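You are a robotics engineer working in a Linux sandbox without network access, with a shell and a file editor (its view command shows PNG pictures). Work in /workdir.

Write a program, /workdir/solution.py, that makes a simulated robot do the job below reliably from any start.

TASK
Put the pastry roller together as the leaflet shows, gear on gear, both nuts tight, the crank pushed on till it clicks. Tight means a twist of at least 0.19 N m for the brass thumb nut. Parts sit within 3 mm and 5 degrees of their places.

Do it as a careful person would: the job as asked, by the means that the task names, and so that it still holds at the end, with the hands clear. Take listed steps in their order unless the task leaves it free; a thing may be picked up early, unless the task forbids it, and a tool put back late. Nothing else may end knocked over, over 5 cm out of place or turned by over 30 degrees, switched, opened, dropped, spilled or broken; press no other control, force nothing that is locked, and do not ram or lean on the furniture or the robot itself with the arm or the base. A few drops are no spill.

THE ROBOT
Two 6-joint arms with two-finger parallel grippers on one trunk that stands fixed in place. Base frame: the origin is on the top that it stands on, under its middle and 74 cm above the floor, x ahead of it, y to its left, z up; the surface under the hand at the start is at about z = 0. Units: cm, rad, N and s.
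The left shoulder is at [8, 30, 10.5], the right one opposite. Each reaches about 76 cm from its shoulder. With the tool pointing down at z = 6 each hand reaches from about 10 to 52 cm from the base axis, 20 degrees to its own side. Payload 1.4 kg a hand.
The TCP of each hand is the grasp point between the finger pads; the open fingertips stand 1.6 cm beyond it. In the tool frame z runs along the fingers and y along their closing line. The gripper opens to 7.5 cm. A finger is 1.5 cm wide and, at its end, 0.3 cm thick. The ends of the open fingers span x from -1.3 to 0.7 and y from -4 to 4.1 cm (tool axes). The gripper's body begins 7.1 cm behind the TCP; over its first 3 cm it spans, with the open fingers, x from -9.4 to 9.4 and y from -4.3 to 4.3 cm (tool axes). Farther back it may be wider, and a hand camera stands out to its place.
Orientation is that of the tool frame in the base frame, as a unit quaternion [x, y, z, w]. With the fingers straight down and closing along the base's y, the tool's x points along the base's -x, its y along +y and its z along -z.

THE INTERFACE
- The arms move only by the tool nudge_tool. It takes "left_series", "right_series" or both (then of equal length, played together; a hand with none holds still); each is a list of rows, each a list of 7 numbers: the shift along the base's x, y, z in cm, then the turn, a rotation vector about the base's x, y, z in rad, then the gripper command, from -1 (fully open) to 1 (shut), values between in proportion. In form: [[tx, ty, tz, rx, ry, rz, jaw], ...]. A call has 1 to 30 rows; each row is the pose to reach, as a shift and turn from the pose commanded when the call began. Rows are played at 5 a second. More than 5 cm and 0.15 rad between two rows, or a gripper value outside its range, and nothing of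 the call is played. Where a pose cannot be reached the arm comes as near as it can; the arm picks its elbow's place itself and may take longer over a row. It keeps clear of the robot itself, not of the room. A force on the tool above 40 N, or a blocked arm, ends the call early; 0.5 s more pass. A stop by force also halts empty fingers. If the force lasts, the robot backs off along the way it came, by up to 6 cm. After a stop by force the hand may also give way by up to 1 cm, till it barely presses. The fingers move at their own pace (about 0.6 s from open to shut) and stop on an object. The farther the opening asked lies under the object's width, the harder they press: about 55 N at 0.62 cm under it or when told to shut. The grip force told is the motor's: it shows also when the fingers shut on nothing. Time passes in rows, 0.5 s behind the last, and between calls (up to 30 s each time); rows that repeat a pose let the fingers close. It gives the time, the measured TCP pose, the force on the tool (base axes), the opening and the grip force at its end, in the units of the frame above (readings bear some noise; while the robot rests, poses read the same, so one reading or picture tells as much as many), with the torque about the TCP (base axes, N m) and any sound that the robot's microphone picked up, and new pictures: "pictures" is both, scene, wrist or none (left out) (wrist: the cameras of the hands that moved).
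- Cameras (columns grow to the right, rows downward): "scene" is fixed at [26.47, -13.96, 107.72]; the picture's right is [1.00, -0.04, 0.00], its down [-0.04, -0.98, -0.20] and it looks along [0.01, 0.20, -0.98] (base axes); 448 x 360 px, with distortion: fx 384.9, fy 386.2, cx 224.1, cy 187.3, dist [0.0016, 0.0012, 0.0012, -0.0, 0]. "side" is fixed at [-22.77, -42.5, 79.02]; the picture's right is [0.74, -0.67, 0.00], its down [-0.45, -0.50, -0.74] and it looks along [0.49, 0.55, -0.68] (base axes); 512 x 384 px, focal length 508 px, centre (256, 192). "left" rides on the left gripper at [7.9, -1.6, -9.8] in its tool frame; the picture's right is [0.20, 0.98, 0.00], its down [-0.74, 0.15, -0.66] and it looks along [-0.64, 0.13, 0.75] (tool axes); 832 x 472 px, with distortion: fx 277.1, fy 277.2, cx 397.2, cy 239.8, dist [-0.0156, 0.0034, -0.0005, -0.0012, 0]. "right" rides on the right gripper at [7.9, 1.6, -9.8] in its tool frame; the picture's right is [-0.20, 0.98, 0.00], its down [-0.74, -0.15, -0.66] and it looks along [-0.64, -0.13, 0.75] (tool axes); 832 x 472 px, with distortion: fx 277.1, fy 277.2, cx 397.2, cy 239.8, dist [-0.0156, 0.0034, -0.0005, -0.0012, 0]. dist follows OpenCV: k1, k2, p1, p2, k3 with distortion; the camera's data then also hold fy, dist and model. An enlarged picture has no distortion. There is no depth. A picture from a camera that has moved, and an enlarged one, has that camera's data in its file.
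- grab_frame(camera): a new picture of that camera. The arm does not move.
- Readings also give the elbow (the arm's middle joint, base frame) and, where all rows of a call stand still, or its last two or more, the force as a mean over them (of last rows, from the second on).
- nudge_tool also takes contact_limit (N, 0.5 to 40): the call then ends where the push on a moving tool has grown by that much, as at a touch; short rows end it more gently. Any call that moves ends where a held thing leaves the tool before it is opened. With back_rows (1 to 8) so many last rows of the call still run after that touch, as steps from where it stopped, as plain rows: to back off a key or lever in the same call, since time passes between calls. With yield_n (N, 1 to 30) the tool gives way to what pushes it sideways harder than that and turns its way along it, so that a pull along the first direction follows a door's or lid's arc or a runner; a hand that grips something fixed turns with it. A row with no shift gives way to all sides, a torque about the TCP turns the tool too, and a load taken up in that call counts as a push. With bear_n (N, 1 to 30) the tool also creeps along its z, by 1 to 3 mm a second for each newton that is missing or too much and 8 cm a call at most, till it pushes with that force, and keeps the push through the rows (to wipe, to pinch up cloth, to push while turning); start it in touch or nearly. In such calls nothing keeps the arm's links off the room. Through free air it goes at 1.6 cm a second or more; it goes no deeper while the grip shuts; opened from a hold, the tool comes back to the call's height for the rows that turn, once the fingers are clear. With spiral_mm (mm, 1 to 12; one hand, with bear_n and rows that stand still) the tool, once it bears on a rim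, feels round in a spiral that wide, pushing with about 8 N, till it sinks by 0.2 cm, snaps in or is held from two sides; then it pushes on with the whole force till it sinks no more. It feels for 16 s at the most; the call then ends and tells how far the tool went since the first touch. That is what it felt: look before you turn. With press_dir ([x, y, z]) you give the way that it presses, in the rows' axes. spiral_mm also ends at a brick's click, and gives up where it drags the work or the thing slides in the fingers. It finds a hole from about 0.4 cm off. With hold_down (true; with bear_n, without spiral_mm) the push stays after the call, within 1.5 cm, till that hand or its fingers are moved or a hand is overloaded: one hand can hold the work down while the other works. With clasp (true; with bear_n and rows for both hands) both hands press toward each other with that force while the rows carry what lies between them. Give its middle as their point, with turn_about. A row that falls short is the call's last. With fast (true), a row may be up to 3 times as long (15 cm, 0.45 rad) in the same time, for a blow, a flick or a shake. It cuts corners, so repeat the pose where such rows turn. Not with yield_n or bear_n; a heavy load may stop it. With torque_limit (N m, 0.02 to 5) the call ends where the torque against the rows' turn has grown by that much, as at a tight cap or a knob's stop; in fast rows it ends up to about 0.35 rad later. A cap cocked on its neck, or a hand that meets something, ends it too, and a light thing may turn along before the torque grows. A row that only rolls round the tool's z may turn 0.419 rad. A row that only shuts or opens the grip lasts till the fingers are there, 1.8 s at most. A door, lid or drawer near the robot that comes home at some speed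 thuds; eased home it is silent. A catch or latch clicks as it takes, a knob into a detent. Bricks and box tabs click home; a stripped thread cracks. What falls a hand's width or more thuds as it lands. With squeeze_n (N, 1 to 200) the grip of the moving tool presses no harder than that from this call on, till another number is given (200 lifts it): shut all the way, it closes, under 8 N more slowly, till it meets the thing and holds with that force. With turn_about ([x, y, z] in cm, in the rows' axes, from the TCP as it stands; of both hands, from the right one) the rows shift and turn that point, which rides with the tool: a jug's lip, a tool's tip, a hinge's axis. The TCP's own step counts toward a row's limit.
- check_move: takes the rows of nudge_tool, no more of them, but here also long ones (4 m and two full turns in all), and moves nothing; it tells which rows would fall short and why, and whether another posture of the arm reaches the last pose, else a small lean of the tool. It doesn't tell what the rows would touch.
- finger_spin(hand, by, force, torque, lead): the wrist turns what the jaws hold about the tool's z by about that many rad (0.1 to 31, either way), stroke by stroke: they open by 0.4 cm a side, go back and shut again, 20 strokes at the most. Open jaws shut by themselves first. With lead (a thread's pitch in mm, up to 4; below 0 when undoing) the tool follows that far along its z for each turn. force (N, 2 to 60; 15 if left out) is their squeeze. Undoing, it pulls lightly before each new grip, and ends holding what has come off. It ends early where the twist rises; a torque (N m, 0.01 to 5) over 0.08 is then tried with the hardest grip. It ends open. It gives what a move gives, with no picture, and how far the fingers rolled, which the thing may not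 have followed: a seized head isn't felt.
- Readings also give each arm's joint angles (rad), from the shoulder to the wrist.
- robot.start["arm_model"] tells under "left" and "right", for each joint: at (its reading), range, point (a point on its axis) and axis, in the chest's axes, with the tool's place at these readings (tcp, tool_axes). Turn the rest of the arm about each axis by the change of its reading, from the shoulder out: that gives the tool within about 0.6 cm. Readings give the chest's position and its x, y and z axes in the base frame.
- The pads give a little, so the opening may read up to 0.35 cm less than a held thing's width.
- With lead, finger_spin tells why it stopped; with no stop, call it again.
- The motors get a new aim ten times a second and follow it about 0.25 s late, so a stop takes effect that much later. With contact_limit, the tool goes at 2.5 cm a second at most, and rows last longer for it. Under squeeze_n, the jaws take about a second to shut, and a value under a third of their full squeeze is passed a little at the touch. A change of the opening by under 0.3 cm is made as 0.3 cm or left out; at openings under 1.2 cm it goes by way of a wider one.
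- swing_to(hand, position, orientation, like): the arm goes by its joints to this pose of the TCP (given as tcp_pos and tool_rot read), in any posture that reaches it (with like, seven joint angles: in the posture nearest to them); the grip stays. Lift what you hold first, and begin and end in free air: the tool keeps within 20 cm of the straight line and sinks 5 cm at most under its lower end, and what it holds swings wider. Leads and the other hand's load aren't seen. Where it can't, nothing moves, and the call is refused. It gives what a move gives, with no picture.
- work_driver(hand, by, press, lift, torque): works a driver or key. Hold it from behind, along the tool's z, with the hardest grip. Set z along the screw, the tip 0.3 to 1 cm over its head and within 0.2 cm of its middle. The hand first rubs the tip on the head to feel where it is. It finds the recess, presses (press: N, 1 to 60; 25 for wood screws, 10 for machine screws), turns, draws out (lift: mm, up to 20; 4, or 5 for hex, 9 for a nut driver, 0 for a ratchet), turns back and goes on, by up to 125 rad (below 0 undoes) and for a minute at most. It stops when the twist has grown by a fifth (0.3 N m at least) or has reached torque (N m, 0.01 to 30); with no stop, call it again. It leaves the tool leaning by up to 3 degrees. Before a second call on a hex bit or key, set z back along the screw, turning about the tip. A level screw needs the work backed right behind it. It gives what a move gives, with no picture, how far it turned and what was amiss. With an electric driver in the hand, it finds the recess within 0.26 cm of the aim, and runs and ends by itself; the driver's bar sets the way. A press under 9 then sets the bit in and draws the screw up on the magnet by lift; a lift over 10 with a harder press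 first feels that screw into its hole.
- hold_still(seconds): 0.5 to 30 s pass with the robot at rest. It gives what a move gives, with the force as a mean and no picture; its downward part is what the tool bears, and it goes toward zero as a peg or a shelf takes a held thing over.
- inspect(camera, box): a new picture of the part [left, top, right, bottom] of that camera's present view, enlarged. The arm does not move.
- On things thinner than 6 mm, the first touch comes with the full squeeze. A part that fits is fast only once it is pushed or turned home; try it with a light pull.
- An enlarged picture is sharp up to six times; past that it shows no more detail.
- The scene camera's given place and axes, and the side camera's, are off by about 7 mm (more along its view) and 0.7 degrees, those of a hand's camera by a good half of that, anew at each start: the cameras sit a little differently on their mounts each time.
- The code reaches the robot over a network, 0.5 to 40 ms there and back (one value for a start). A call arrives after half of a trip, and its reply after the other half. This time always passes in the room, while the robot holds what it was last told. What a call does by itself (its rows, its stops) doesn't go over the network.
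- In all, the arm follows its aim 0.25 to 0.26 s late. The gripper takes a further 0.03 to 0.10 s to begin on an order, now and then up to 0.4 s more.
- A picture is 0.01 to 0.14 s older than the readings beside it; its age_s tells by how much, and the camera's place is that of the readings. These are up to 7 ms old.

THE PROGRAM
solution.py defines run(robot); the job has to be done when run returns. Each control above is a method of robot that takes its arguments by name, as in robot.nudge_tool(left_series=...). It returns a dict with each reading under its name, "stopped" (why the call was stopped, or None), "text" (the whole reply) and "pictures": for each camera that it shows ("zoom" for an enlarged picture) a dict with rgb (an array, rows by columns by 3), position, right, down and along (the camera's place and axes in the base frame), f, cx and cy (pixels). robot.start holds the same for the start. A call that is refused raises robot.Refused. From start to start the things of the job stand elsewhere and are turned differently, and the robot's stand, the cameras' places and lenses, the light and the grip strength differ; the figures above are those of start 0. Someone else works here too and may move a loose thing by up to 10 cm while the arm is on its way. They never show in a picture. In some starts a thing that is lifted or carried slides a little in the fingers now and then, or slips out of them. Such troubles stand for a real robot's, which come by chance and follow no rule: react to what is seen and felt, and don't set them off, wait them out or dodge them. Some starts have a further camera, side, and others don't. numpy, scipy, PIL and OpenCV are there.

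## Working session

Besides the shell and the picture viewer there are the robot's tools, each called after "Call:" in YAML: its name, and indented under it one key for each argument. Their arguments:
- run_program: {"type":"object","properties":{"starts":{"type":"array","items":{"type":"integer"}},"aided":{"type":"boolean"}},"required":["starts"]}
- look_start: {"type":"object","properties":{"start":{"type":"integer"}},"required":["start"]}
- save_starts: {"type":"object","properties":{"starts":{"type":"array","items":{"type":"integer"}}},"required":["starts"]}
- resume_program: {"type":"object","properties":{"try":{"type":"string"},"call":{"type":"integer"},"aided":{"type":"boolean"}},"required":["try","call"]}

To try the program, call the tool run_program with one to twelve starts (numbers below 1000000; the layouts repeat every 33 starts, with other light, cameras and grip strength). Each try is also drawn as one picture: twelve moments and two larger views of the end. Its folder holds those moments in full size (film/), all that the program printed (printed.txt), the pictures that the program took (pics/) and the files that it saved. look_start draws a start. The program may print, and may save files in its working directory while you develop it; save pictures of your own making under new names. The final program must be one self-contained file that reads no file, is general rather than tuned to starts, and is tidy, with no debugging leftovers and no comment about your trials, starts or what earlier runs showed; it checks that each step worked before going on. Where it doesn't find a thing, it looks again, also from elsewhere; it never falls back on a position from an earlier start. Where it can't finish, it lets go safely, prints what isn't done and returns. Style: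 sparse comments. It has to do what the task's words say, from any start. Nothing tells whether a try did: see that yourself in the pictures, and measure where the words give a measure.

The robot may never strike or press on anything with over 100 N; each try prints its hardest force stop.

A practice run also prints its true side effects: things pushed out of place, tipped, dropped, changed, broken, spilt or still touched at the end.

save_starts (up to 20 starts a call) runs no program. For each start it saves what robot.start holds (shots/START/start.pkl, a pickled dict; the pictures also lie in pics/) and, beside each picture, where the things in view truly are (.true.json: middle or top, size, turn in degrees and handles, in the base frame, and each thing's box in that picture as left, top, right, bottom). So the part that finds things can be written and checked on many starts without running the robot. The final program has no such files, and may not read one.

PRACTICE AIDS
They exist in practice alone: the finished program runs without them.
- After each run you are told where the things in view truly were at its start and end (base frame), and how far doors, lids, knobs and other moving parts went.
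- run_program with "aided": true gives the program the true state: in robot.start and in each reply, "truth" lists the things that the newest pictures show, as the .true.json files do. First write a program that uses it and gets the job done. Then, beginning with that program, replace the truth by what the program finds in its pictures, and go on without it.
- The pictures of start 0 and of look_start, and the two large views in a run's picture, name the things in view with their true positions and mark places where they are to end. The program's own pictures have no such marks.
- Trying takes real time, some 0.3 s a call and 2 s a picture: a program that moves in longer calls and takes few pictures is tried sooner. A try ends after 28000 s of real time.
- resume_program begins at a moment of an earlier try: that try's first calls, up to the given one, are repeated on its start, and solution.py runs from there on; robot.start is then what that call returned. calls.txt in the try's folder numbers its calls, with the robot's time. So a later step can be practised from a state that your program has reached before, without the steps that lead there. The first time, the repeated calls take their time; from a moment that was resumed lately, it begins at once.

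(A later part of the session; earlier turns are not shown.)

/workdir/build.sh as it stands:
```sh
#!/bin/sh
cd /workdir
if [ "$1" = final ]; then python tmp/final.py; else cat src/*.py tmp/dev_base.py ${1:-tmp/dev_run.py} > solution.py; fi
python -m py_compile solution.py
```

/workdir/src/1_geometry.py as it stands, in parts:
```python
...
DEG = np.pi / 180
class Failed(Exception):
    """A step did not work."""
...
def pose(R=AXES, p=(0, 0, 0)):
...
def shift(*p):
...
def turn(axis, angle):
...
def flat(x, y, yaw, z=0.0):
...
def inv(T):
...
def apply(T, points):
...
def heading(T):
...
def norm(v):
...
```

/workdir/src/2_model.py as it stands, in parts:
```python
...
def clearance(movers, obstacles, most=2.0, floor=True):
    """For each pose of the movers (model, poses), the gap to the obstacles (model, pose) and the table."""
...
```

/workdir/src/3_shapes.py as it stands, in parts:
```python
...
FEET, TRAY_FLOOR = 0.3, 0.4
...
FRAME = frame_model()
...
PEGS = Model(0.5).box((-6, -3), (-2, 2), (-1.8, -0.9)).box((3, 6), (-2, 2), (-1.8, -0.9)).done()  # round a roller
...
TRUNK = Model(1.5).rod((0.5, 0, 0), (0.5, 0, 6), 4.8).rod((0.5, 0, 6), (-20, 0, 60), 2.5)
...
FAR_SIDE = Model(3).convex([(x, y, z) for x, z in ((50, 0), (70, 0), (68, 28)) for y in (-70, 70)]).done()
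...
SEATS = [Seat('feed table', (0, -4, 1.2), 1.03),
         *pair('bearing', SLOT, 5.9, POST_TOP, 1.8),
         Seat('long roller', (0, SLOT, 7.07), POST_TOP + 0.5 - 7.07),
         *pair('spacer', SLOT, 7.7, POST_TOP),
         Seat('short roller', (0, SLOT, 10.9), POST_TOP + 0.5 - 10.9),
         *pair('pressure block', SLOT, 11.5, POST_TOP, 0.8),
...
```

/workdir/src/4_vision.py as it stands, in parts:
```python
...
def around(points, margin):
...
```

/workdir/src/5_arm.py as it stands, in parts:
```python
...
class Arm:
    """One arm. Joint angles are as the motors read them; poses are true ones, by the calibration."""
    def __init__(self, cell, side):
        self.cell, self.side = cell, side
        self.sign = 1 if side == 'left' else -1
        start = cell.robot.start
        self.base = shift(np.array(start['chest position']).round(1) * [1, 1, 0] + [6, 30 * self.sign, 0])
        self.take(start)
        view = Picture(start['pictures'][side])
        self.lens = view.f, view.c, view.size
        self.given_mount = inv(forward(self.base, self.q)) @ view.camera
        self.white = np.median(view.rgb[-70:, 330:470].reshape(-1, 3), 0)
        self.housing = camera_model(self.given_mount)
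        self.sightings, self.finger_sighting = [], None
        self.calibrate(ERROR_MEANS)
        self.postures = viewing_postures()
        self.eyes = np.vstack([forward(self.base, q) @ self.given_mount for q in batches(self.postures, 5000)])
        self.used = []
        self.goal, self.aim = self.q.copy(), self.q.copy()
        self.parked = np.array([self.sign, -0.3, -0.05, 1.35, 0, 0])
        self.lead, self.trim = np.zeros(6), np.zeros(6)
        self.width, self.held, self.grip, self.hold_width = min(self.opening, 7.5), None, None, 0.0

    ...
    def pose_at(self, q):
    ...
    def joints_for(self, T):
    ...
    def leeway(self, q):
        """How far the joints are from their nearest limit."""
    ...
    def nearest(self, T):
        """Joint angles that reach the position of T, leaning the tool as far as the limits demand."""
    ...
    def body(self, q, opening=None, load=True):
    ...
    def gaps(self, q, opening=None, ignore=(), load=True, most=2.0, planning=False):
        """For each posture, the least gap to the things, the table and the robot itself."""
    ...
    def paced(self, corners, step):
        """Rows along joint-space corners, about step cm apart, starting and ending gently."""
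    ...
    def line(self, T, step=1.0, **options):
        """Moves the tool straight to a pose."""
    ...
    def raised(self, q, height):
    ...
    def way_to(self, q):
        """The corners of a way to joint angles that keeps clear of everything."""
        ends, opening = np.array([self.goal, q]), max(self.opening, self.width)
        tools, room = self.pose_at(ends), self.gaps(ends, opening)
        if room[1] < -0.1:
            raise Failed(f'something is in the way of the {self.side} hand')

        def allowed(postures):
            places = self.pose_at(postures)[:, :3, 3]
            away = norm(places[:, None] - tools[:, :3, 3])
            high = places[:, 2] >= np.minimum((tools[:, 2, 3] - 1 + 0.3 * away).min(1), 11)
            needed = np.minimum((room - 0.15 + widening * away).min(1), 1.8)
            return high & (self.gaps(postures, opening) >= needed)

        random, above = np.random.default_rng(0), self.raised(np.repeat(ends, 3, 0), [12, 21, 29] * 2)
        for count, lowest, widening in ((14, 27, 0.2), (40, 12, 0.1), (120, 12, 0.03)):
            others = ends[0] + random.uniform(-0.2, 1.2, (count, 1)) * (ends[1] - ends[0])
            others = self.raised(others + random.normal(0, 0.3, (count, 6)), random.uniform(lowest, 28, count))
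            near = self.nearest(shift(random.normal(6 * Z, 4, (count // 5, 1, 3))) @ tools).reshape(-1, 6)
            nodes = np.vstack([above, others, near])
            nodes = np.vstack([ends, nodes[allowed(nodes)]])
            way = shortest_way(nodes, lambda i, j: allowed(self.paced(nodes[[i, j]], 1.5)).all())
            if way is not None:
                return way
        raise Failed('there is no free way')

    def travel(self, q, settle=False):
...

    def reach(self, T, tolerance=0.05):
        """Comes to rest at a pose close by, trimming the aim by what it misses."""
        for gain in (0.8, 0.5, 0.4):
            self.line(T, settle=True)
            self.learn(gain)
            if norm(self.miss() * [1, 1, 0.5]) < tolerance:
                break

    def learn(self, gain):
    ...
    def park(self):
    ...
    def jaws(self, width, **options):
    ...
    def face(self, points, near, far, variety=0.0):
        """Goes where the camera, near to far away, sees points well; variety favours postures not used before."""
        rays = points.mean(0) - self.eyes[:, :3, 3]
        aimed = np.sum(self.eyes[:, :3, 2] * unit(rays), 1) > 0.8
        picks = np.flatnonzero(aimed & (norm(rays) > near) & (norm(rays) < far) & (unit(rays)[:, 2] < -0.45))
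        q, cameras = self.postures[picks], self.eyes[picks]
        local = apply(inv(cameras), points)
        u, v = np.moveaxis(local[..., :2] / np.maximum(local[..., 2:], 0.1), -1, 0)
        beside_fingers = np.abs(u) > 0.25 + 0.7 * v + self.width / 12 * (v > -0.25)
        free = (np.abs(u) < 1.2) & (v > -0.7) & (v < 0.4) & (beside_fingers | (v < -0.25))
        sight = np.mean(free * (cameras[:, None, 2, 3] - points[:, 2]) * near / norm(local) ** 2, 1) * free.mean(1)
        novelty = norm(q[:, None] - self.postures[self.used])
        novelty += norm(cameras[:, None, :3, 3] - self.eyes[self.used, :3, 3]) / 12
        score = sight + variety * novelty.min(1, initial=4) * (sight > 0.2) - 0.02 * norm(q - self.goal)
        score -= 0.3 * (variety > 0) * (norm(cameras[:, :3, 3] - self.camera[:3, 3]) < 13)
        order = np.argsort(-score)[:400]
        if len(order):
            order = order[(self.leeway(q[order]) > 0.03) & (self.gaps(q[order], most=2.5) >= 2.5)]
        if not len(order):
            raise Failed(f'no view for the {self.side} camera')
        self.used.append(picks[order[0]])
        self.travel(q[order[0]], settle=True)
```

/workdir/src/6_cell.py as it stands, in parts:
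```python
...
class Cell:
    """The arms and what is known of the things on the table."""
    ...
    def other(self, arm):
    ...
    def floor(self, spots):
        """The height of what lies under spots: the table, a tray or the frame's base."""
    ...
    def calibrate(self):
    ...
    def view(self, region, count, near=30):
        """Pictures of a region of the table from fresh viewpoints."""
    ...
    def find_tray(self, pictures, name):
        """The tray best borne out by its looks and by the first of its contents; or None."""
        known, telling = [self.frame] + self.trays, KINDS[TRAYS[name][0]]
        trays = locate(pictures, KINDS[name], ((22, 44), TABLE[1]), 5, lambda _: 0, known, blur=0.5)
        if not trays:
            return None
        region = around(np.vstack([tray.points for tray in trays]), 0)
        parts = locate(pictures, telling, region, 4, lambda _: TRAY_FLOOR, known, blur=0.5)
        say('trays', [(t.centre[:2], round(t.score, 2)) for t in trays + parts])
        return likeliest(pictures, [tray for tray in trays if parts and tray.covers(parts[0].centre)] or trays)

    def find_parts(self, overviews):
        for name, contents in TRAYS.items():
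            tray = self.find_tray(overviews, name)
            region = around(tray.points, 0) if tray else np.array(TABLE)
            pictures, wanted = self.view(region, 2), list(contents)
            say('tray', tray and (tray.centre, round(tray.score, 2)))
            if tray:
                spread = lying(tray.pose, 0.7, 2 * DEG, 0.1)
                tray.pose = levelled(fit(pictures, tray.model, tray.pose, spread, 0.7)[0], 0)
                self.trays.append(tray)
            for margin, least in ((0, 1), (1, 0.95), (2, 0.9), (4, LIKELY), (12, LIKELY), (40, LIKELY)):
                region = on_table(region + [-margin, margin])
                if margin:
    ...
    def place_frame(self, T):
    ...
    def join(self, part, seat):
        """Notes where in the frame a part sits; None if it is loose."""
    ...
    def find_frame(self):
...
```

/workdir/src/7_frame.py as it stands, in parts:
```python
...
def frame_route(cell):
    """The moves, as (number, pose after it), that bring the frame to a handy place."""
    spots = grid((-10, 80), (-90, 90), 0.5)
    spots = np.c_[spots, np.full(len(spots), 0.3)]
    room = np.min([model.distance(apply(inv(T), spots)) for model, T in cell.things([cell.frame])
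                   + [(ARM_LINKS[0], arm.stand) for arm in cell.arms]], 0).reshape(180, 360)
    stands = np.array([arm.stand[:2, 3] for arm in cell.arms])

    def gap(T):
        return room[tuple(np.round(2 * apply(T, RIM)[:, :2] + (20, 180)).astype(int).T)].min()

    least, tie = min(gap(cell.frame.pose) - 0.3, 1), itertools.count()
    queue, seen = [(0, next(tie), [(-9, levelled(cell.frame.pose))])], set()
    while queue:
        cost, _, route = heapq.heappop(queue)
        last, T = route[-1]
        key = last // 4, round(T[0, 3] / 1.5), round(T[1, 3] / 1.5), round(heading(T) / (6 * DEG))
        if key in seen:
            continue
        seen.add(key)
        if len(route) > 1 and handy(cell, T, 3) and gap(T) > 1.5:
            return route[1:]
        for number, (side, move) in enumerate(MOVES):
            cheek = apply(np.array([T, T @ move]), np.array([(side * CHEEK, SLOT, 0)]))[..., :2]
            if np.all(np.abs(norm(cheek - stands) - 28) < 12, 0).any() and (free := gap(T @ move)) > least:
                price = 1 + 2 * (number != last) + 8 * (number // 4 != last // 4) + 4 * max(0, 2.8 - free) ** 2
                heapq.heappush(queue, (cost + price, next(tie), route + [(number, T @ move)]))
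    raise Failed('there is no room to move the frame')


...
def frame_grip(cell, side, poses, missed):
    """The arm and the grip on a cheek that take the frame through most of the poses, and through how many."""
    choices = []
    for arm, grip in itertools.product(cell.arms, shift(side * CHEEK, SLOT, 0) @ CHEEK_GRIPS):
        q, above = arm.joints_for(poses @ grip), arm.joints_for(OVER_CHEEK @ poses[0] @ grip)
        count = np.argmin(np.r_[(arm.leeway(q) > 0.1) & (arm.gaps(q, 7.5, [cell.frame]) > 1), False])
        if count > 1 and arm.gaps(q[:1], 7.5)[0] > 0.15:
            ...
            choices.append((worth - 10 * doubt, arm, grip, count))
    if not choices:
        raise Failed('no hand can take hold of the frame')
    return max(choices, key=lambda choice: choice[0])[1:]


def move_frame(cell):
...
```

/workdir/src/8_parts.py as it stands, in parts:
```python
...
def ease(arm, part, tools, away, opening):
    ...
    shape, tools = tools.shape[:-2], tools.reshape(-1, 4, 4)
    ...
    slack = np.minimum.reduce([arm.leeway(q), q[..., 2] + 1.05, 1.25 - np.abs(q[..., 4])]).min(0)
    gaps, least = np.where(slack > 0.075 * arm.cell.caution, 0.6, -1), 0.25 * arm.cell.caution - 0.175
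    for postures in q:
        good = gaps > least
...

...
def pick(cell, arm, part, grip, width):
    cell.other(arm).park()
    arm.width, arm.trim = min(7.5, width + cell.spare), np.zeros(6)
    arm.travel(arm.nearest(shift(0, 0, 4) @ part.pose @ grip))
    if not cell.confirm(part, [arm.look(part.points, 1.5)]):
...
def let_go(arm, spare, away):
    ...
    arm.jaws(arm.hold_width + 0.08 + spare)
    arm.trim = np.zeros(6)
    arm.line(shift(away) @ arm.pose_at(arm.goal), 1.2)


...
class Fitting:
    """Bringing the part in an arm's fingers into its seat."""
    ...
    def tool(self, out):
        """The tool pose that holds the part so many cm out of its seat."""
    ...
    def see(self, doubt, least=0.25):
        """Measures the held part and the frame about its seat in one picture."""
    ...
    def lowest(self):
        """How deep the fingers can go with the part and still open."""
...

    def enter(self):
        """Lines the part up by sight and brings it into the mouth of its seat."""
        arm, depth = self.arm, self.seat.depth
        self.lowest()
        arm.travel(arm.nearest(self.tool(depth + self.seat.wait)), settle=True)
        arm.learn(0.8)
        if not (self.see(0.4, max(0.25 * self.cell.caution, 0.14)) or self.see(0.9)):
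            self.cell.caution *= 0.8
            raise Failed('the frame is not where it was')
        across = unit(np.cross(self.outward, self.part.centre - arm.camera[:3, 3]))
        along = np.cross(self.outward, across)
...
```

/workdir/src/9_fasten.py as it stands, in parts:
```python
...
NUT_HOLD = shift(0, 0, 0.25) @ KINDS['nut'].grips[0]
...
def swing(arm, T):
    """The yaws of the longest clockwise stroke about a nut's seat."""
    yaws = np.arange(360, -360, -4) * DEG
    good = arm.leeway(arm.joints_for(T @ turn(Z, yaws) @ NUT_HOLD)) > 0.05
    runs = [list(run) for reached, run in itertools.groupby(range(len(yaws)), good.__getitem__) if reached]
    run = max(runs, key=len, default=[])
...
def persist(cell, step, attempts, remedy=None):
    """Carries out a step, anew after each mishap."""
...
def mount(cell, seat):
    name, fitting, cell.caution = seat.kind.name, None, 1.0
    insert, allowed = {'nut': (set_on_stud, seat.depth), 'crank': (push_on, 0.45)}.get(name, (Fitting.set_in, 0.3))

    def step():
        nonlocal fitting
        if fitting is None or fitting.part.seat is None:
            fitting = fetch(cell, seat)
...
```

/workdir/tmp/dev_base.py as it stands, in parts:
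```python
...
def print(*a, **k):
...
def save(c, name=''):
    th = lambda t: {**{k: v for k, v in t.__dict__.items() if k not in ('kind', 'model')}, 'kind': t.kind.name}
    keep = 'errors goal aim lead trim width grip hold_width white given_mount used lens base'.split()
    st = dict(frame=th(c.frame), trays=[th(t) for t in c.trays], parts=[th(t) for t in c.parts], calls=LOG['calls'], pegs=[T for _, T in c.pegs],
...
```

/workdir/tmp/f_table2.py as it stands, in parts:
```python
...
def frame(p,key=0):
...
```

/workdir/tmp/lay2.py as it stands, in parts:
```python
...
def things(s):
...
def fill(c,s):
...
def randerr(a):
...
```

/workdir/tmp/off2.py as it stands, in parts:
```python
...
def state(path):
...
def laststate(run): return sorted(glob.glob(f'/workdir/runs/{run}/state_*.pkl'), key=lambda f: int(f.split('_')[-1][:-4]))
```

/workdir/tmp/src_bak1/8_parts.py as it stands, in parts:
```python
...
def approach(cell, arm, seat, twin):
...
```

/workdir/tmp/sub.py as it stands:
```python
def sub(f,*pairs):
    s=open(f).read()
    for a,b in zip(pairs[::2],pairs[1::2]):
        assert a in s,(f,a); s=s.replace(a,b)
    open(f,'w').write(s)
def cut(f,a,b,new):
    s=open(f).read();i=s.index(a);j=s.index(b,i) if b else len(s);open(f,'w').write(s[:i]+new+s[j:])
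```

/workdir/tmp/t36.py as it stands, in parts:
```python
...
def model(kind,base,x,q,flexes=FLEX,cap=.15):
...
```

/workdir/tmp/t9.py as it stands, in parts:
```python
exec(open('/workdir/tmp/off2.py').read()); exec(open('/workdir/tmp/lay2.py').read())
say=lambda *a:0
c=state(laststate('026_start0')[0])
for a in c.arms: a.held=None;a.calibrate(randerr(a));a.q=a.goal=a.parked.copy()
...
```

View /workdir/runs/045_start341/film.png

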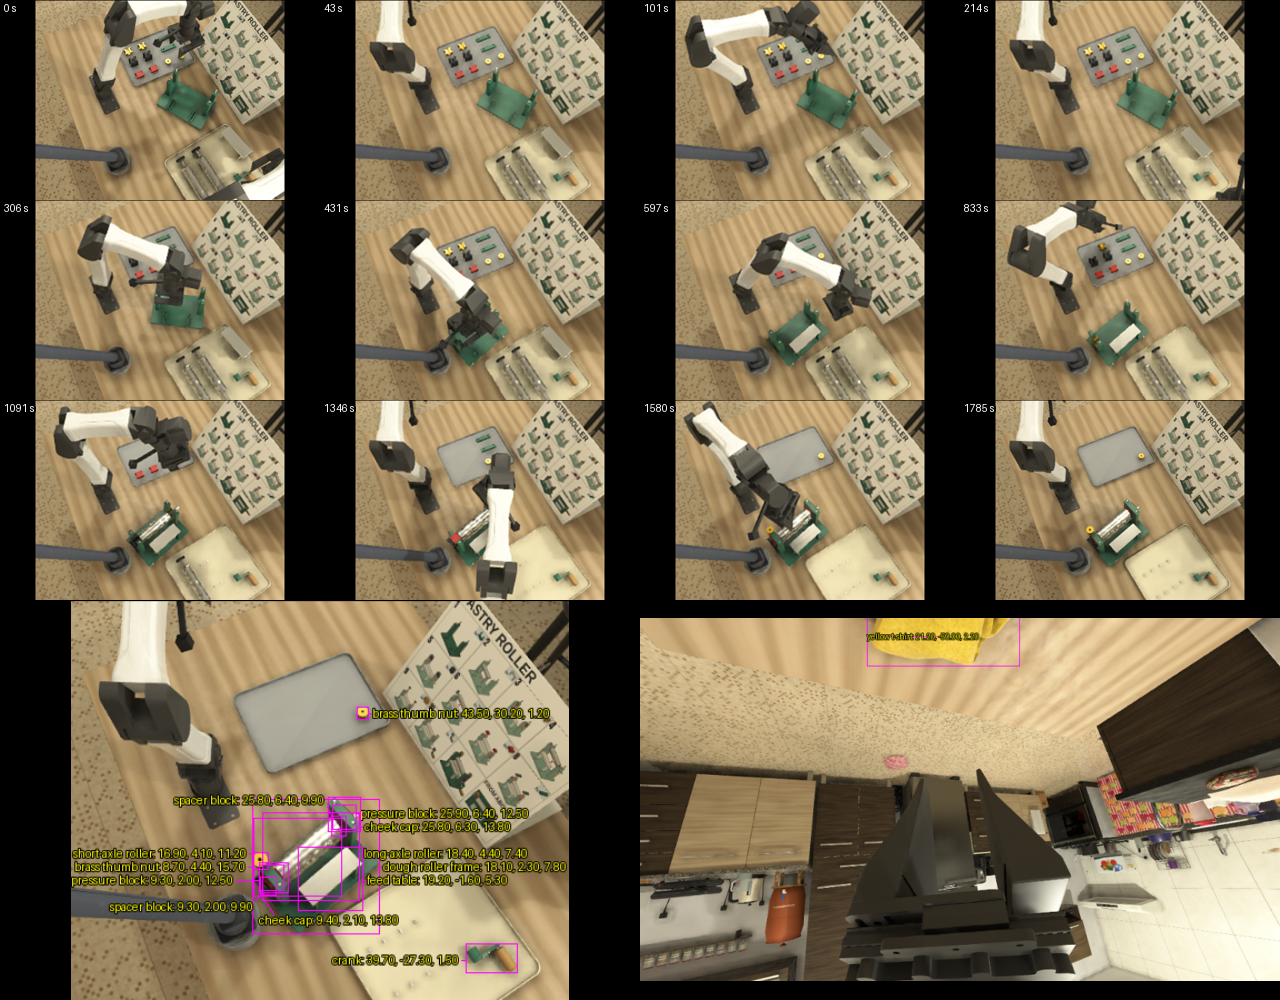

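```bash
cd /workdir && cat > tmp/t42.py <<'EOF'
exec(open('/workdir/tmp/off2.py').read())
c=state(laststate('044_start190')[-2]); a=c.arms[0]
for x in c.arms: x.held=None; x.q=x.goal=x.parked.copy()
c.trays=[]; c.parts=[p for p in c.parts if p.seat is not None]
for fr in ((18.1,2.3,15),(19.2,4.1,16),(20,5,19)):
    c.place_frame(flat(fr[0],fr[1],fr[2]*DEG,FEET)); T=c.frame.pose@SEATS[11].pose
    y=swing(a,T); q=a.nearest(T@turn(Z,y)@NUT_HOLD); body=a.body(q,3.66)
    print(fr,T[:3,3],(y/DEG).round()); print(' gaps',a.gaps(q,3.66))
    for n,b in zip(('fingers','palm','camera','l1','l2','l3'),body): print('  ',n,clearance([b],[(TRUNK,np.eye(4))],9,floor=False))
EOF
OMP_NUM_THREADS=1 python tmp/t42.py
```

```text
(18.1, 2.3, 15) [ 8.725  4.447 14.34 ] [352. 334. 315. 297. 278. 260. 242. 223. 205. 186. 168.]
 gaps [-2.052 -0.326  0.507  0.576  0.579  0.57   0.576  0.507  0.451  0.357  0.41 ]
   fingers [7.264 6.534 5.22  5.472 6.73  6.194 6.069 3.649 3.621 5.168 5.065]
   palm [8.817 7.598 5.242 5.693 6.731 6.617 5.345 3.351 3.589 4.261 3.755]
   camera [-0.052  1.674  5.102  7.69   9.     9.     9.     9.     9.     9.     9.   ]
   l1 [7.989 7.756 7.545 7.38  7.301 7.319 7.297 7.414 7.593 7.814 8.051]
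   l2 [9. 9. 9. 9. 9. 9. 9. 9. 9. 9. 9.]
   l3 [9. 9. 9. 9. 9. 9. 9. 9. 9. 9. 9.]
(19.2, 4.1, 16) [ 9.789  6.083 14.34 ] [352. 334. 316. 298. 280. 262. 244. 226. 208. 190. 172.]
 gaps [-0.722  0.459  0.507  0.578  0.578  0.581  0.574  0.507  0.471  0.384  0.364]
   fingers [7.236 7.069 5.887 6.835 8.031 7.694 7.317 4.722 4.537 6.365 6.17 ]
   palm [9.    8.47  5.82  7.399 8.325 8.015 6.321 4.148 4.996 5.827 5.232]
   camera [1.278 3.334 6.68  9.    9.    9.    9.    9.    9.    9.    9.   ]
   l1 [7.361 7.292 7.105 6.96  6.871 6.846 6.887 6.991 7.148 7.344 7.425]
   l2 [9. 9. 9. 9. 9. 9. 9. 9. 9. 9. 9.]
   l3 [9. 9. 9. 9. 9. 9. 9. 9. 9. 9. 9.]
(20, 5, 19) [10.498  6.488 14.34 ] [352. 334. 316. 298. 280. 262. 244. 226. 208. 190. 172.]
 gaps [-0.049  0.459  0.507  0.578  0.578  0.581  0.574  0.507  0.471  0.384  0.364]
   fingers [7.777 7.326 6.859 7.13  7.935 8.618 7.387 5.834 5.036 6.884 6.857]
   palm [9.    9.    6.771 7.909 9.    8.926 7.337 4.859 5.424 6.588 6.173]
   camera [1.951 3.008 6.708 9.    9.    9.    9.    9.    9.    9.    9.   ]
   l1 [7.348 7.2   7.008 6.858 6.764 6.734 6.771 6.873 7.029 7.226 7.327]
   l2 [9. 9. 9. 9. 9. 9. 9. 9. 9. 9. 9.]
   l3 [9. 9. 9. 9. 9. 9. 9. 9. 9. 9. 9.]
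```

```bash
cd /workdir/tmp && cat > ed.py <<'EOF'
from sub import *
f='../src/9_fasten.py'
sub(f,'''    """The yaws of the longest clockwise stroke about a nut's seat."""
    yaws = np.arange(360, -360, -4) * DEG
    good = arm.leeway(arm.joints_for(T @ turn(Z, yaws) @ NUT_HOLD)) > 0.05
''','''    """The yaws of the longest free clockwise stroke about a nut's seat."""
    yaws = np.arange(360, -360, -4) * DEG
    q, above = (arm.joints_for(T @ shift(0, 0, z) @ turn(Z, yaws) @ NUT_HOLD) for z in (0, 3))
    good = arm.leeway(q) > 0.05
    for postures in (q, above):
        good &= arm.gaps(postures, 3.7, [arm.cell.frame, *arm.cell.mounted]) > 0.3
''')
f='../src/8_parts.py'
sub(f,'''    def enter(self):
        """Lines the part up by sight and brings it into the mouth of its seat."""
        arm, depth = self.arm, self.seat.depth
        self.lowest()
        arm.travel(arm.nearest(self.tool(depth + self.seat.wait)), settle=True)
        arm.learn(0.8)
        if not (self.see(0.4, max(0.25 * self.cell.caution, 0.14)) or self.see(0.9)):
            self.cell.caution *= 0.8
            raise Failed('the frame is not where it was')
''','''    def approach(self, least):
        """Brings the part before its seat, and tells whether the frame can be made out there."""
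        self.lowest()
        self.cell.other(self.arm).park()
        self.arm.travel(self.arm.nearest(self.tool(self.seat.depth + self.seat.wait)), settle=True)
        self.arm.learn(0.8)
        return self.see(0.4, least) or self.see(0.9)

    def enter(self):
        """Lines the part up by sight and brings it into the mouth of its seat."""
        arm, depth = self.arm, self.seat.depth
        if not self.approach(0.25):
            self.cell.find_frame()
            if not self.approach(0.14):
                raise Failed(f'the seat of the {self.part.kind.name} cannot be made out')
''')
EOF
python ed.py; cd ..; cat tmp/lib.py | head -12; cat > tmp/dry.py <<'EOF'
exec(open('/workdir/tmp/off2.py').read()); exec(open('/workdir/tmp/lay2.py').read())
import inspect as _ins
say=lambda *a:0
NOTES=[]; _p=print
def print(*a,**k): NOTES.append('%s:%s'%(NOW[0],a[0][8:]))
NOW=['']; WIDTH=[None]
def play(self,path,extra=0,lead=True,settle=False,**o):
    path=np.atleast_2d(path); who=[f.function for f in _ins.stack(0)[1:4]]
    if 'travel' not in who and 'jaws' not in who and norm(path-self.q).max()>.01:
        body=self.body(path,self.width); other=self.cell.other(self)
        g=clearance(body,[(TRUNK,np.eye(4)),(FAR_SIDE,np.eye(4))]+other.body(other.q),2,floor=False).min()
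        h=clearance(body[1:6],self.cell.things([self.cell.frame] if 'pull' in who else []),1).min()
        if g<.7 or h<-.1: NOTES.append('%s:close %s %.1f %.1f'%(NOW[0],who[:2],g,h))
    self.q=self.goal=self.aim=path[-1].copy(); self.opening=max(self.width,WIDTH[0]-.1) if WIDTH[0] else self.width
    self.reading=dict(wrist_torque=[0,0,.5],force=0,finger_force=0); self.cell.sounds='snap'
    return dict(stopped=None)
Arm.play=play; Arm.look=lambda *a,**k:None
Cell.confirm=Cell.see_frame=Fitting.see=Fitting.caught=see_held=lambda *a,**k:True
Fitting.gauge=lambda s:0.0
def make_out(self,part,pictures,region):
    part.lost=False; self.view(around(part.points,1),2,11+2*part.model.radius**.9)
Cell.make_out=make_out
_seize=seize
def seize(arm,part,grip,width): WIDTH[0]=width; return _seize(arm,part,grip,width)
_walk=walk_frame
def walk_frame(cell,arm,route):
    grip=inv(cell.frame.pose)@arm.tool; G=route[-1][1]
    for _ in range(50):
        e=np.random.normal(size=3)*[1,1,4*DEG]*NOISE; T=flat(*(G[:2,3]+e[:2]),heading(G)+e[2],FEET)
        if clearance([(FRAME,T[None])],cell.things([cell.frame]),2,False)[0]>.1: break
    cell.place_frame(T); arm.q=arm.goal=arm.nearest(T@grip)
NOISE=float(sys.argv[2]); SLIP=float(sys.argv[3])
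_enter=Fitting.enter
def enter(self):
    _enter(self)
    if np.random.random()<SLIP: self.arm.line(self.tool(self.seat.depth+.8)); raise Failed('x')
Fitting.enter=enter
_pick=pick
def pick(cell,arm,part,grip,width):
    if np.random.random()<SLIP:
        for _ in range(200):
            d=np.random.normal(size=3)*[5,5,.4]; c0=part.centre*[1,1,0]; T=flat(*(c0[:2]+d[:2]),d[2])@shift(-c0)@part.pose
            P=apply(T,part.model.points); fl=cell.floor(P)
            if 2<norm(d[:2])<10 and np.ptp(fl)==0 and fl[0]<1:
                T[2,3]+=fl[0]-P[:,2].min()
                if clearance([(part.model,shift(0,0,.3)@T[None])],cell.things([part]),1,False)[0]>.2: part.pose=T; part.lost=True; raise Failed('moved')
    _pick(cell,arm,part,grip,width)
for seed in eval(sys.argv[1]):
    np.random.seed(seed); t0=time.time(); NOTES.clear()
    c=state(laststate('026_start0')[0]); fill(c,seed%33); c.join(c.parts[0],None)
    c.pegs=[(PEGS,p.pose) for p in c.parts if 'roller' in p.kind.name]
    for a in c.arms: a.held=None; a.calibrate(randerr(a)); a.q=a.goal=a.parked.copy()
    res='ok'
    try:
        NOW[0]='F'; WIDTH[0]=6.8; persist(c,lambda:move_frame(c),4,recover)
        for i,seat in enumerate(SEATS): NOW[0]=i; mount(c,seat)
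        for a in c.arms: a.park()
    except Failed as e:
        res='FAIL'
        th = lambda t: {**{k: v for k, v in t.__dict__.items() if k not in ('kind', 'model')}, 'kind': t.kind.name}
        keep = 'errors goal aim lead trim width grip hold_width white given_mount used lens base'.split()
        pickle.dump(dict(frame=th(c.frame), trays=[th(t) for t in c.trays], parts=[th(t) for t in c.parts], calls=0, pegs=[T for _, T in c.pegs],
              arms=[{**{k: getattr(a, k) for k in keep}, 'q': a.q, 'opening': a.opening, 'held': a.held and c.parts.index(a.held)} for a in c.arms]),open('/workdir/tmp/dry_%d.pkl'%seed,'wb'))
    notes=[n for n in NOTES if not n.endswith((':x.',':moved.'))]
    _p(seed,res,c.frame.pose[:2,3].round(),round(heading(c.frame.pose)/DEG),'%ds'%(time.time()-t0),'; '.join('%s x%d'%(k,len(list(g))) for k,g in itertools.groupby(notes))[:400],flush=True)
EOF
export OMP_NUM_THREADS=1; (timeout 400 python tmp/dry.py "[11,44,77]" 1 0 > tmp/d1.txt 2>&1 & timeout 400 python tmp/dry.py "[1,4,14]" 1 0.1 > tmp/d2.txt 2>&1; wait); cat tmp/d1.txt tmp/d2.txt
```

```text
import pickle,sys,os,time,glob
for f in sorted(glob.glob('/workdir/src/[1-9]*.py')): exec(compile(open(f).read(),f,'exec'))
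np.set_printoptions(precision=3,suppress=True,linewidth=200)
Model.halo=getattr(Model,'halo',.05)
def draw(p,items,k=1,im=None,gamma=.75):
    if im is None: im=cv2.resize((255*np.clip(p.rgb/230,0,1)**gamma).astype(np.uint8),None,fx=k,fy=k,interpolation=cv2.INTER_CUBIC if k>1 else cv2.INTER_AREA)
    for n,(m,T) in enumerate(items):
        P,t=p.visible(m,T)
        for e in(-.25,0,.25):
            for u,v in p.project(apply(inv(p.camera)@T,P+e*m.spacing*t))*k:
                if 0<=u<im.shape[1]-1 and 0<=v<im.shape[0]-1: im[int(v),int(u)]=[(255,0,255),(0,80,255)][n%2 if len(items)==2 else 0]
    return im
Traceback (most recent call last):
  File "/workdir/tmp/dry.py", line 56, in <module>
    for i,seat in enumerate(SEATS): NOW[0]=i; mount(c,seat)
                                              ~~~~~^^^^^^^^
  File "/workdir/src/9_fasten.py", line 144, in mount
    persist(cell, step, 10, recover)
    ~~~~~~~^^^^^^^^^^^^^^^^^^^^^^^^^
  File "/workdir/src/9_fasten.py", line 124, in persist
    return step()
  File "/workdir/src/9_fasten.py", line 142, in step
    cell.find_frame()
    ~~~~~~~~~~~~~~~^^
  File "/workdir/src/6_cell.py", line 322, in find_frame
    pictures = self.view(region, 2 if margin else 1)
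  File "/workdir/src/6_cell.py", line 171, in view
    arm.face(points, near, 1.5 * near, 0.08)
    ~~~~~~~~^^^^^^^^^^^^^^^^^^^^^^^^^^^^^^^^
  File "/workdir/src/5_arm.py", line 291, in face
    novelty = norm(q[:, None] - self.postures[self.used])
                                ~~~~~~~~~~~~~^^^^^^^^^^^
IndexError: index 61874 is out of bounds for axis 0 with size 44878
Traceback (most recent call last):
  File "/workdir/tmp/dry.py", line 56, in <module>
    for i,seat in enumerate(SEATS): NOW[0]=i; mount(c,seat)
                                              ~~~~~^^^^^^^^
  File "/workdir/src/9_fasten.py", line 144, in mount
    persist(cell, step, 10, recover)
    ~~~~~~~^^^^^^^^^^^^^^^^^^^^^^^^^
  File "/workdir/src/9_fasten.py", line 123, in persist
    remedy(cell)
    ~~~~~~^^^^^^
  File "/workdir/src/9_fasten.py", line 109, in recover
    cell.find_frame()
    ~~~~~~~~~~~~~~~^^
  File "/workdir/src/6_cell.py", line 322, in find_frame
    pictures = self.view(region, 2 if margin else 1)
  File "/workdir/src/6_cell.py", line 171, in view
    arm.face(points, near, 1.5 * near, 0.08)
    ~~~~~~~~^^^^^^^^^^^^^^^^^^^^^^^^^^^^^^^^
  File "/workdir/src/5_arm.py", line 291, in face
    novelty = norm(q[:, None] - self.postures[self.used])
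                                ~~~~~~~~~~~~~^^^^^^^^^^^
IndexError: index 61874 is out of bounds for axis 0 with size 44878
```

```bash
cd /workdir && sed -i 's/a.held=None; a.calibrate(randerr/a.held=None; a.used=[]; a.calibrate(randerr/' tmp/dry.py; export OMP_NUM_THREADS=1; (timeout 550 python tmp/dry.py "[11,44,77,110,25,16]" 1 0 > tmp/d1.txt 2>&1 & timeout 550 python tmp/dry.py "[1,4,14,5,7,20]" 1 0.1 > tmp/d2.txt 2>&1; wait); tail -n 8 tmp/d1.txt tmp/d2.txt
```

```text
==> tmp/d1.txt <==
11 ok [22.  4.] 8 26s 12:no hand can bring the nut to its place. x1
44 ok [19.  2.] 5 17s 
77 ok [20.  5.] 3 14s 
110 FAIL [20.  5.] 4 17s 7:something is in the way of the right hand. x10
25 ok [18.  3.] 14 23s 
16 ok [21.  4.] 10 22s 

==> tmp/d2.txt <==
1 ok [19.  4.] 21 23s 
4 ok [27. 10.] 35 27s 
14 ok [19.  3.] 3 23s 0:close ['line', 'pick'] -1.0 1.0 x1; 8:no hand can bring the pressure block to its place. x2
5 ok [ 26. -21.] -56 36s 
7 ok [ 32. -18.] 123 32s 10:no hand can bring the cap to its place. x2
20 ok [ 24. -18.] -35 31s 0:close ['line', 'pick'] 0.5 1.0 x1; 12:no hand can bring the nut to its place. x1
```

```bash
cd /workdir && export OMP_NUM_THREADS=1; (python tmp/dry.py "range(200,300)" 1.2 0 > tmp/d1.txt 2>&1 & python tmp/dry.py "range(300,380)" 1.2 0.12 > tmp/d2.txt 2>&1; wait); grep -c ok tmp/d1.txt tmp/d2.txt
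```

```text
Still running in the background as job /tmp/bash_jobs.1000/320646afe21a (pid 6991).
```

```bash
cd /workdir && sleep 560; wc -l tmp/d1.txt tmp/d2.txt
```

```text
  90 tmp/d1.txt
  63 tmp/d2.txt
 153 total
```

```bash
cd /workdir; grep -c " ok " tmp/d1.txt tmp/d2.txt; grep -h "FAIL\|Error" tmp/d1.txt tmp/d2.txt | cut -c1-200; cat tmp/d1.txt tmp/d2.txt | grep " ok " | sed 's/^.*[0-9]s //' | tr ';' '\n' | sed 's/^ //; s/ x[0-9]*$//; s/^[0-9]*://; s/\] .*/]/' | sort | uniq -c | sort -rn | head -24
```

```text
tmp/d1.txt:99
tmp/d2.txt:79
244 FAIL [27.  7.] 24 76s 5:there is no free way. x10
311 FAIL [16.  6.] -4 2s F:no hand can take hold of the frame. x4
    134 
     28 close ['line', 'pick']
      9 no hand can bring the bearing to its place.
      4 there is no free way.
      4 no hand can bring the pressure block to its place.
      3 something is in the way of the right hand.
      3 no hand can bring the cap to its place.
      1 no hand can bring the spacer to its place.
      1 no hand can bring the nut to its place.
      1 no hand can bring the crank to its place.
      1 close ['line', 'reach']
```

```bash
cd /workdir && export OMP_NUM_THREADS=1; cat tmp/d1.txt tmp/d2.txt | grep -o "[0-9F]*:close[^;]*" | sed 's/ x.*//' | awk '{print $1,$3,$4,$5}' | tr '\n' ';' | cut -c1-900; echo; grep -h "in the way\|free way" tmp/d1.txt tmp/d2.txt | cut -c1-170; python - <<'EOF'
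s=open('tmp/dry.py').read()
s=s.replace("for seed in eval","""_way=Arm.way_to
def way_to(self,q):
    try: return _way(self,q)
    except Failed as e:
        if len(sys.argv)>4:
            ends=np.array([self.goal,q]); op=max(self.opening,self.width); body=self.body(ends,op); o=self.cell.other(self)
            _p('  ',NOW[0],e,[f.function for f in _ins.stack(0)[2:5]],self.side,'gaps',self.gaps(ends,op),'tools',self.pose_at(ends)[:,:3,3].ravel().round(1),'q',ends.ravel().round(2),
               'trunk',clearance(body[:3],[(TRUNK,np.eye(4))],9,floor=False),'things',[clearance([b],self.cell.things(),3).min().round(1).item() for b in body])
        raise
Arm.way_to=way_to
for seed in eval""")
open('tmp/dry.py','w').write(s)
EOF
(python tmp/dry.py "[110]" 1 0 v | sed -n '1,2p;$p' > tmp/e1.txt & python tmp/dry.py "[244]" 1.2 0 v | sed -n '1,3p;$p' > tmp/e2.txt; wait); cat tmp/e1.txt tmp/e2.txt | tr -s ' '
```

```text
0:close 'pick'] -1.0 1.0;0:close 'pick'] 0.1 1.0;0:close 'pick'] 0.5 1.0;0:close 'pick'] 0.5 1.0;0:close 'pick'] 0.1 1.0;0:close 'pick'] -1.0 1.0;0:close 'pick'] 0.1 1.0;0:close 'pick'] 0.5 1.0;0:close 'pick'] 0.5 1.0;0:close 'pick'] 0.1 1.0;0:close 'pick'] -1.0 1.0;0:close 'pick'] 0.1 1.0;0:close 'pick'] 0.5 1.0;0:close 'pick'] 0.5 1.0;0:close 'pick'] 0.1 1.0;0:close 'pick'] 0.1 1.0;0:close 'pick'] 0.5 1.0;3:close 'pick'] 0.5 1.0;0:close 'pick'] 0.5 1.0;0:close 'pick'] 0.1 1.0;0:close 'pick'] -1.0 1.0;0:close 'pick'] 0.0 1.0;5:close 'reach'] 0.3 1.0;5:close 'pick'] 0.3 1.0;0:close 'pick'] 0.5 1.0;0:close 'pick'] 0.5 1.0;0:close 'pick'] 0.1 1.0;0:close 'pick'] -1.0 1.0;0:close 'pick'] 0.1 1.0;

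203 ok [ 24. -21.] -53 29s 0:there is no free way. x1
225 ok [ 25. -21.] -58 33s 0:close ['line', 'pick'] 0.5 1.0 x1; 0:there is no free way. x1
233 ok [28.  9.] 47 18s 1:something is in the way of the right hand. x1
236 ok [ 24. -23.] -45 28s 0:there is no free way. x1
244 FAIL [27.  7.] 24 76s 5:there is no free way. x10
335 ok [ 26. -24.] -60 35s 0:there is no free way. x1
354 ok [30. 11.] 55 33s 13:something is in the way of the right hand. x1
377 ok [19.  4.] 11 40s 0:close ['line', 'pick'] -1.0 1.0 x1; 2:no hand can bring the bearing to its place. x2; 2:something is in the way of the right hand. x1; 5:no hand
 7 something is in the way of the right hand ['pick', 'pick', 'fetch'] right gaps [ 2. -0.346] tools [ 18.6 -48.4 26. 16.5 18.6 6.2] q [-1. -0.3 -0.05 1.35 0. 0. 1.41 0.83 -0.73 1.24 -0.23 1.16] trunk [9. 5.229] things [2.5, 3.0, 3.0, 3.0, 3.0, 3.0]
 7 something is in the way of the right hand ['pick', 'pick', 'fetch'] right gaps [ 2. -0.346] tools [ 18.6 -48.4 26. 16.5 18.6 6.2] q [-1. -0.3 -0.05 1.35 0. 0. 1.41 0.83 -0.73 1.24 -0.23 1.16] trunk [9. 5.241] things [2.5, 3.0, 3.0, 3.0, 3.0, 3.0]
110 FAIL [20. 5.] 4 19s 7:something is in the way of the right hand. x10
 5 there is no free way ['pick', 'pick', 'fetch'] right gaps [2. 1.166] tools [ 19.6 -48.6 25.9 16.7 14.4 7.2] q [-1. -0.3 -0.05 1.35 0. 0. 1.65 0.61 -0.23 1.04 -0.48 -1.69] trunk [9. 3.021] things [1.2, 1.5, 3.0, 3.0, 3.0, 3.0]
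 5 there is no free way ['pick', 'pick', 'fetch'] right gaps [2. 1.258] tools [ 19.6 -48.6 25.9 16.7 14.4 7.2] q [-1. -0.3 -0.05 1.35 0. 0. 1.65 0.61 -0.23 1.04 -0.48 -1.69] trunk [9. 3.021] things [1.4, 1.5, 3.0, 3.0, 3.0, 3.0]
 5 there is no free way ['pick', 'pick', 'fetch'] right gaps [2. 1.258] tools [ 19.6 -48.6 25.9 16.7 14.4 7.2] q [-1. -0.3 -0.05 1.35 0. 0. 1.65 0.61 -0.23 1.04 -0.48 -1.69] trunk [9. 3.021] things [1.4, 1.5, 3.0, 3.0, 3.0, 3.0]
244 FAIL [27. 7.] 24 82s 5:there is no free way. x10
```

```bash
cd /workdir/tmp && cat > ed.py <<'EOF'
from sub import *
f='../src/5_arm.py'
sub(f,'''        self.used = []
''','''        self.used, self.barred = [], []
''')
sub(f,'''        """The corners of a way to joint angles that keeps clear of everything."""''','''        """The corners of a way to joint angles that keeps clear of everything, or None."""''')
sub(f,'''            raise Failed(f'something is in the way of the {self.side} hand')
''','''            return None
''')
sub(f,'''        random, above = np.random.default_rng(0), self.raised(''','''        random, above = np.random.default_rng(len(self.barred)), self.raised(''')
cut(f,'''        raise Failed('there is no free way')''','''    def reach(self, T''','''        return None

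    def shuns(self, q):
        """Whether postures lie near two or more that the arm could not get to."""
        offsets = (q[:, None] - np.reshape(self.barred, (-1, 6))) * [1, 1, 1, 0.5, 0.5, 0.2]
        return np.sum(norm(offsets) < 0.25, 1) > 1

    def travel(self, q, settle=False):
        way, reason = self.way_to(q), 'there is no free way'
        if way is not None:
            reply = self.play(np.vstack([self.paced(way, 2.6 if self.held else 3.6), q]), settle=settle)
            if norm((self.tool - self.pose_at(q))[:3, 3]) <= 2:
                return
            reason = reply['stopped'] or 'it is held back'
        self.barred.append(q)
        raise Failed(f'the {self.side} arm did not get through: {reason}')

''')
sub(f,'''        order = np.argsort(-score)[:400]
''','''        order = np.argsort(self.shuns(q) - score)[:400]
''')
f='../src/8_parts.py'
sub(f,'''    gaps, least = np.where(slack > 0.075 * arm.cell.caution, 0.6, -1), 0.25 * arm.cell.caution - 0.175
''','''    gaps = np.where((slack > 0.075 * arm.cell.caution) & ~arm.shuns(q[1]), 0.6, -1)
    least = 0.25 * arm.cell.caution - 0.175
''')
sub(f,'''    arm.width, arm.trim = min(7.5, width + cell.spare), np.zeros(6)
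''','''    arm.trim = np.zeros(6)
    arm.jaws(width + cell.spare)
''')
f='../src/9_fasten.py'
sub(f,'''Fitting.set_in, 0.3))

''','''Fitting.set_in, 0.3))
    for arm in cell.arms:
        arm.barred.clear()

''')
f='../src/7_frame.py'
sub(f,'''            cheek = apply(np.array([T, T @ move])''','''            if len(route) == 1 and not frame_grip(cell, side, np.array([cell.frame.pose, T @ move]), []):
                continue
            cheek = apply(np.array([T, T @ move])''')
sub(f,'''through most of the poses, and through how many."""''','''through most of the poses, and through how many; or ()."""''')
sub(f,'''    if not choices:
        raise Failed('no hand can take hold of the frame')
    return max(choices, key=lambda choice: choice[0])[1:]''','''    return max(choices, key=lambda choice: choice[0], default=())[1:]''')
EOF
python ed.py; cd ..; python - <<'EOF'
s=open('tmp/dry.py').read()
s=s.replace("""    try: return _way(self,q)
    except Failed as e:
""","""    w=_way(self,q); e=''
    if w is None:
""").replace("""        raise
Arm.way_to""","""    return w
Arm.way_to""")
open('tmp/dry.py','w').write(s)
EOF
export OMP_NUM_THREADS=1; ( (python tmp/dry.py "[110]" 1 0 v; python tmp/dry.py "[311]" 1.2 0.12 v;  python tmp/dry.py "[203]" 1.2 0 v) > tmp/e1.txt 2>&1 & python tmp/dry.py "[244]" 1.2 0 v  > tmp/e2.txt 2>&1; wait); cat tmp/e1.txt tmp/e2.txt | tr -s ' ' | cut -c1-330
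```

```text
 7 ['pick', 'pick', 'fetch'] right gaps [ 2. -0.346] tools [ 18.6 -48.4 26. 16.5 18.6 6.2] q [-1. -0.3 -0.05 1.35 0. 0. 1.41 0.83 -0.73 1.24 -0.23 1.16] trunk [9. 5.241] things [2.5, 3.0, 3.0, 3.0, 3.0, 3.0]
 7 ['pick', 'pick', 'fetch'] right gaps [ 2. -0.346] tools [ 18.6 -48.4 26. 16.5 18.6 6.2] q [-1. -0.3 -0.05 1.35 0. 0. 1.41 0.83 -0.73 1.24 -0.23 1.16] trunk [9. 5.241] things [2.5, 3.0, 3.0, 3.0, 3.0, 3.0]
110 ok [20. 5.] 4 28s 7:the right arm did not get through: there is no free way. x2
311 ok [17. 3.] 20 29s 0:close ['line', 'pick'] -1.0 1.0 x1; 3:close ['line', 'sink'] 0.6 0.5 x1
 0 ['approach', 'enter', 'enter'] right gaps [2. 1.51] tools [ 41.5 -45.7 11.7 21.2 -23. 11.3] q [-0.43 0.48 -0.32 1.36 -0.19 1.06 0.36 -0.37 0.58 1.34 -0.19 1.27] trunk [9. 8.164] things [3.0, 3.0, 3.0, 3.0, 3.0, 3.0, 1.5]
203 ok [ 24. -21.] -53 33s 0:the right arm did not get through: there is no free way. x1
 5 ['pick', 'pick', 'fetch'] right gaps [2. 1.258] tools [ 19.6 -48.6 25.9 16.7 14.4 7.2] q [-1. -0.3 -0.05 1.35 0. 0. 1.65 0.61 -0.23 1.04 -0.48 -1.69] trunk [9. 3.021] things [1.4, 1.5, 3.0, 3.0, 3.0, 3.0]
 5 ['pick', 'pick', 'fetch'] right gaps [2. 1.258] tools [ 19.6 -48.6 25.9 16.7 14.4 7.2] q [-1. -0.3 -0.05 1.35 0. 0. 1.65 0.61 -0.23 1.04 -0.48 -1.69] trunk [9. 3.021] things [1.4, 1.5, 3.0, 3.0, 3.0, 3.0]
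244 ok [27. 7.] 24 44s 5:the right arm did not get through: there is no free way. x2
```

```bash
cd /workdir/tmp && cat > ed.py <<'EOF'
from sub import *
sub('../src/8_parts.py','''    arm.trim = np.zeros(6)
    arm.jaws(width + cell.spare)
''','''    arm.width, arm.trim = min(7.5, width + cell.spare), np.zeros(6)
''')
EOF
python ed.py; cd ..; grep -n "def clearance" -A22 src/2_model.py; export OMP_NUM_THREADS=1; nohup python tmp/dry.py "range(400,520)" 1.2 0.03 > tmp/d1.txt 2>&1 &
cd /workdir; OMP_NUM_THREADS=1 nohup python tmp/dry.py "range(600,700)" 1.2 0.15 > tmp/d2.txt 2>&1 &
cd /workdir; ./build.sh tmp/x1.py
```

```text
150:def clearance(movers, obstacles, most=2.0, floor=True):
151-    """For each pose of the movers (model, poses), the gap to the obstacles (model, pose) and the table."""
152-    gaps = np.full(len(movers[0][1]), float(most))
153-    for model, poses in movers:
154-        centres = apply(poses, model.centre[None])[:, 0]
155-        if floor:
156-            gaps = np.minimum(gaps, (model.points @ poses[:, 2, :3].T + poses[:, 2, 3]).min(0))
157-        for other, T in obstacles:
158-            close = (other.distance(apply(inv(T), centres)) < model.radius + most) & (gaps > -0.3)
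159-            for near in batches(np.flatnonzero(close), 100):
160-                M = inv(T) @ poses[near]
161-                gaps[near] = np.minimum.reduce([gaps[near], depth_into(other, apply(M, model.points), most),
162-                                                depth_into(model, apply(inv(M), other.points), most)])
163-    return gaps
```

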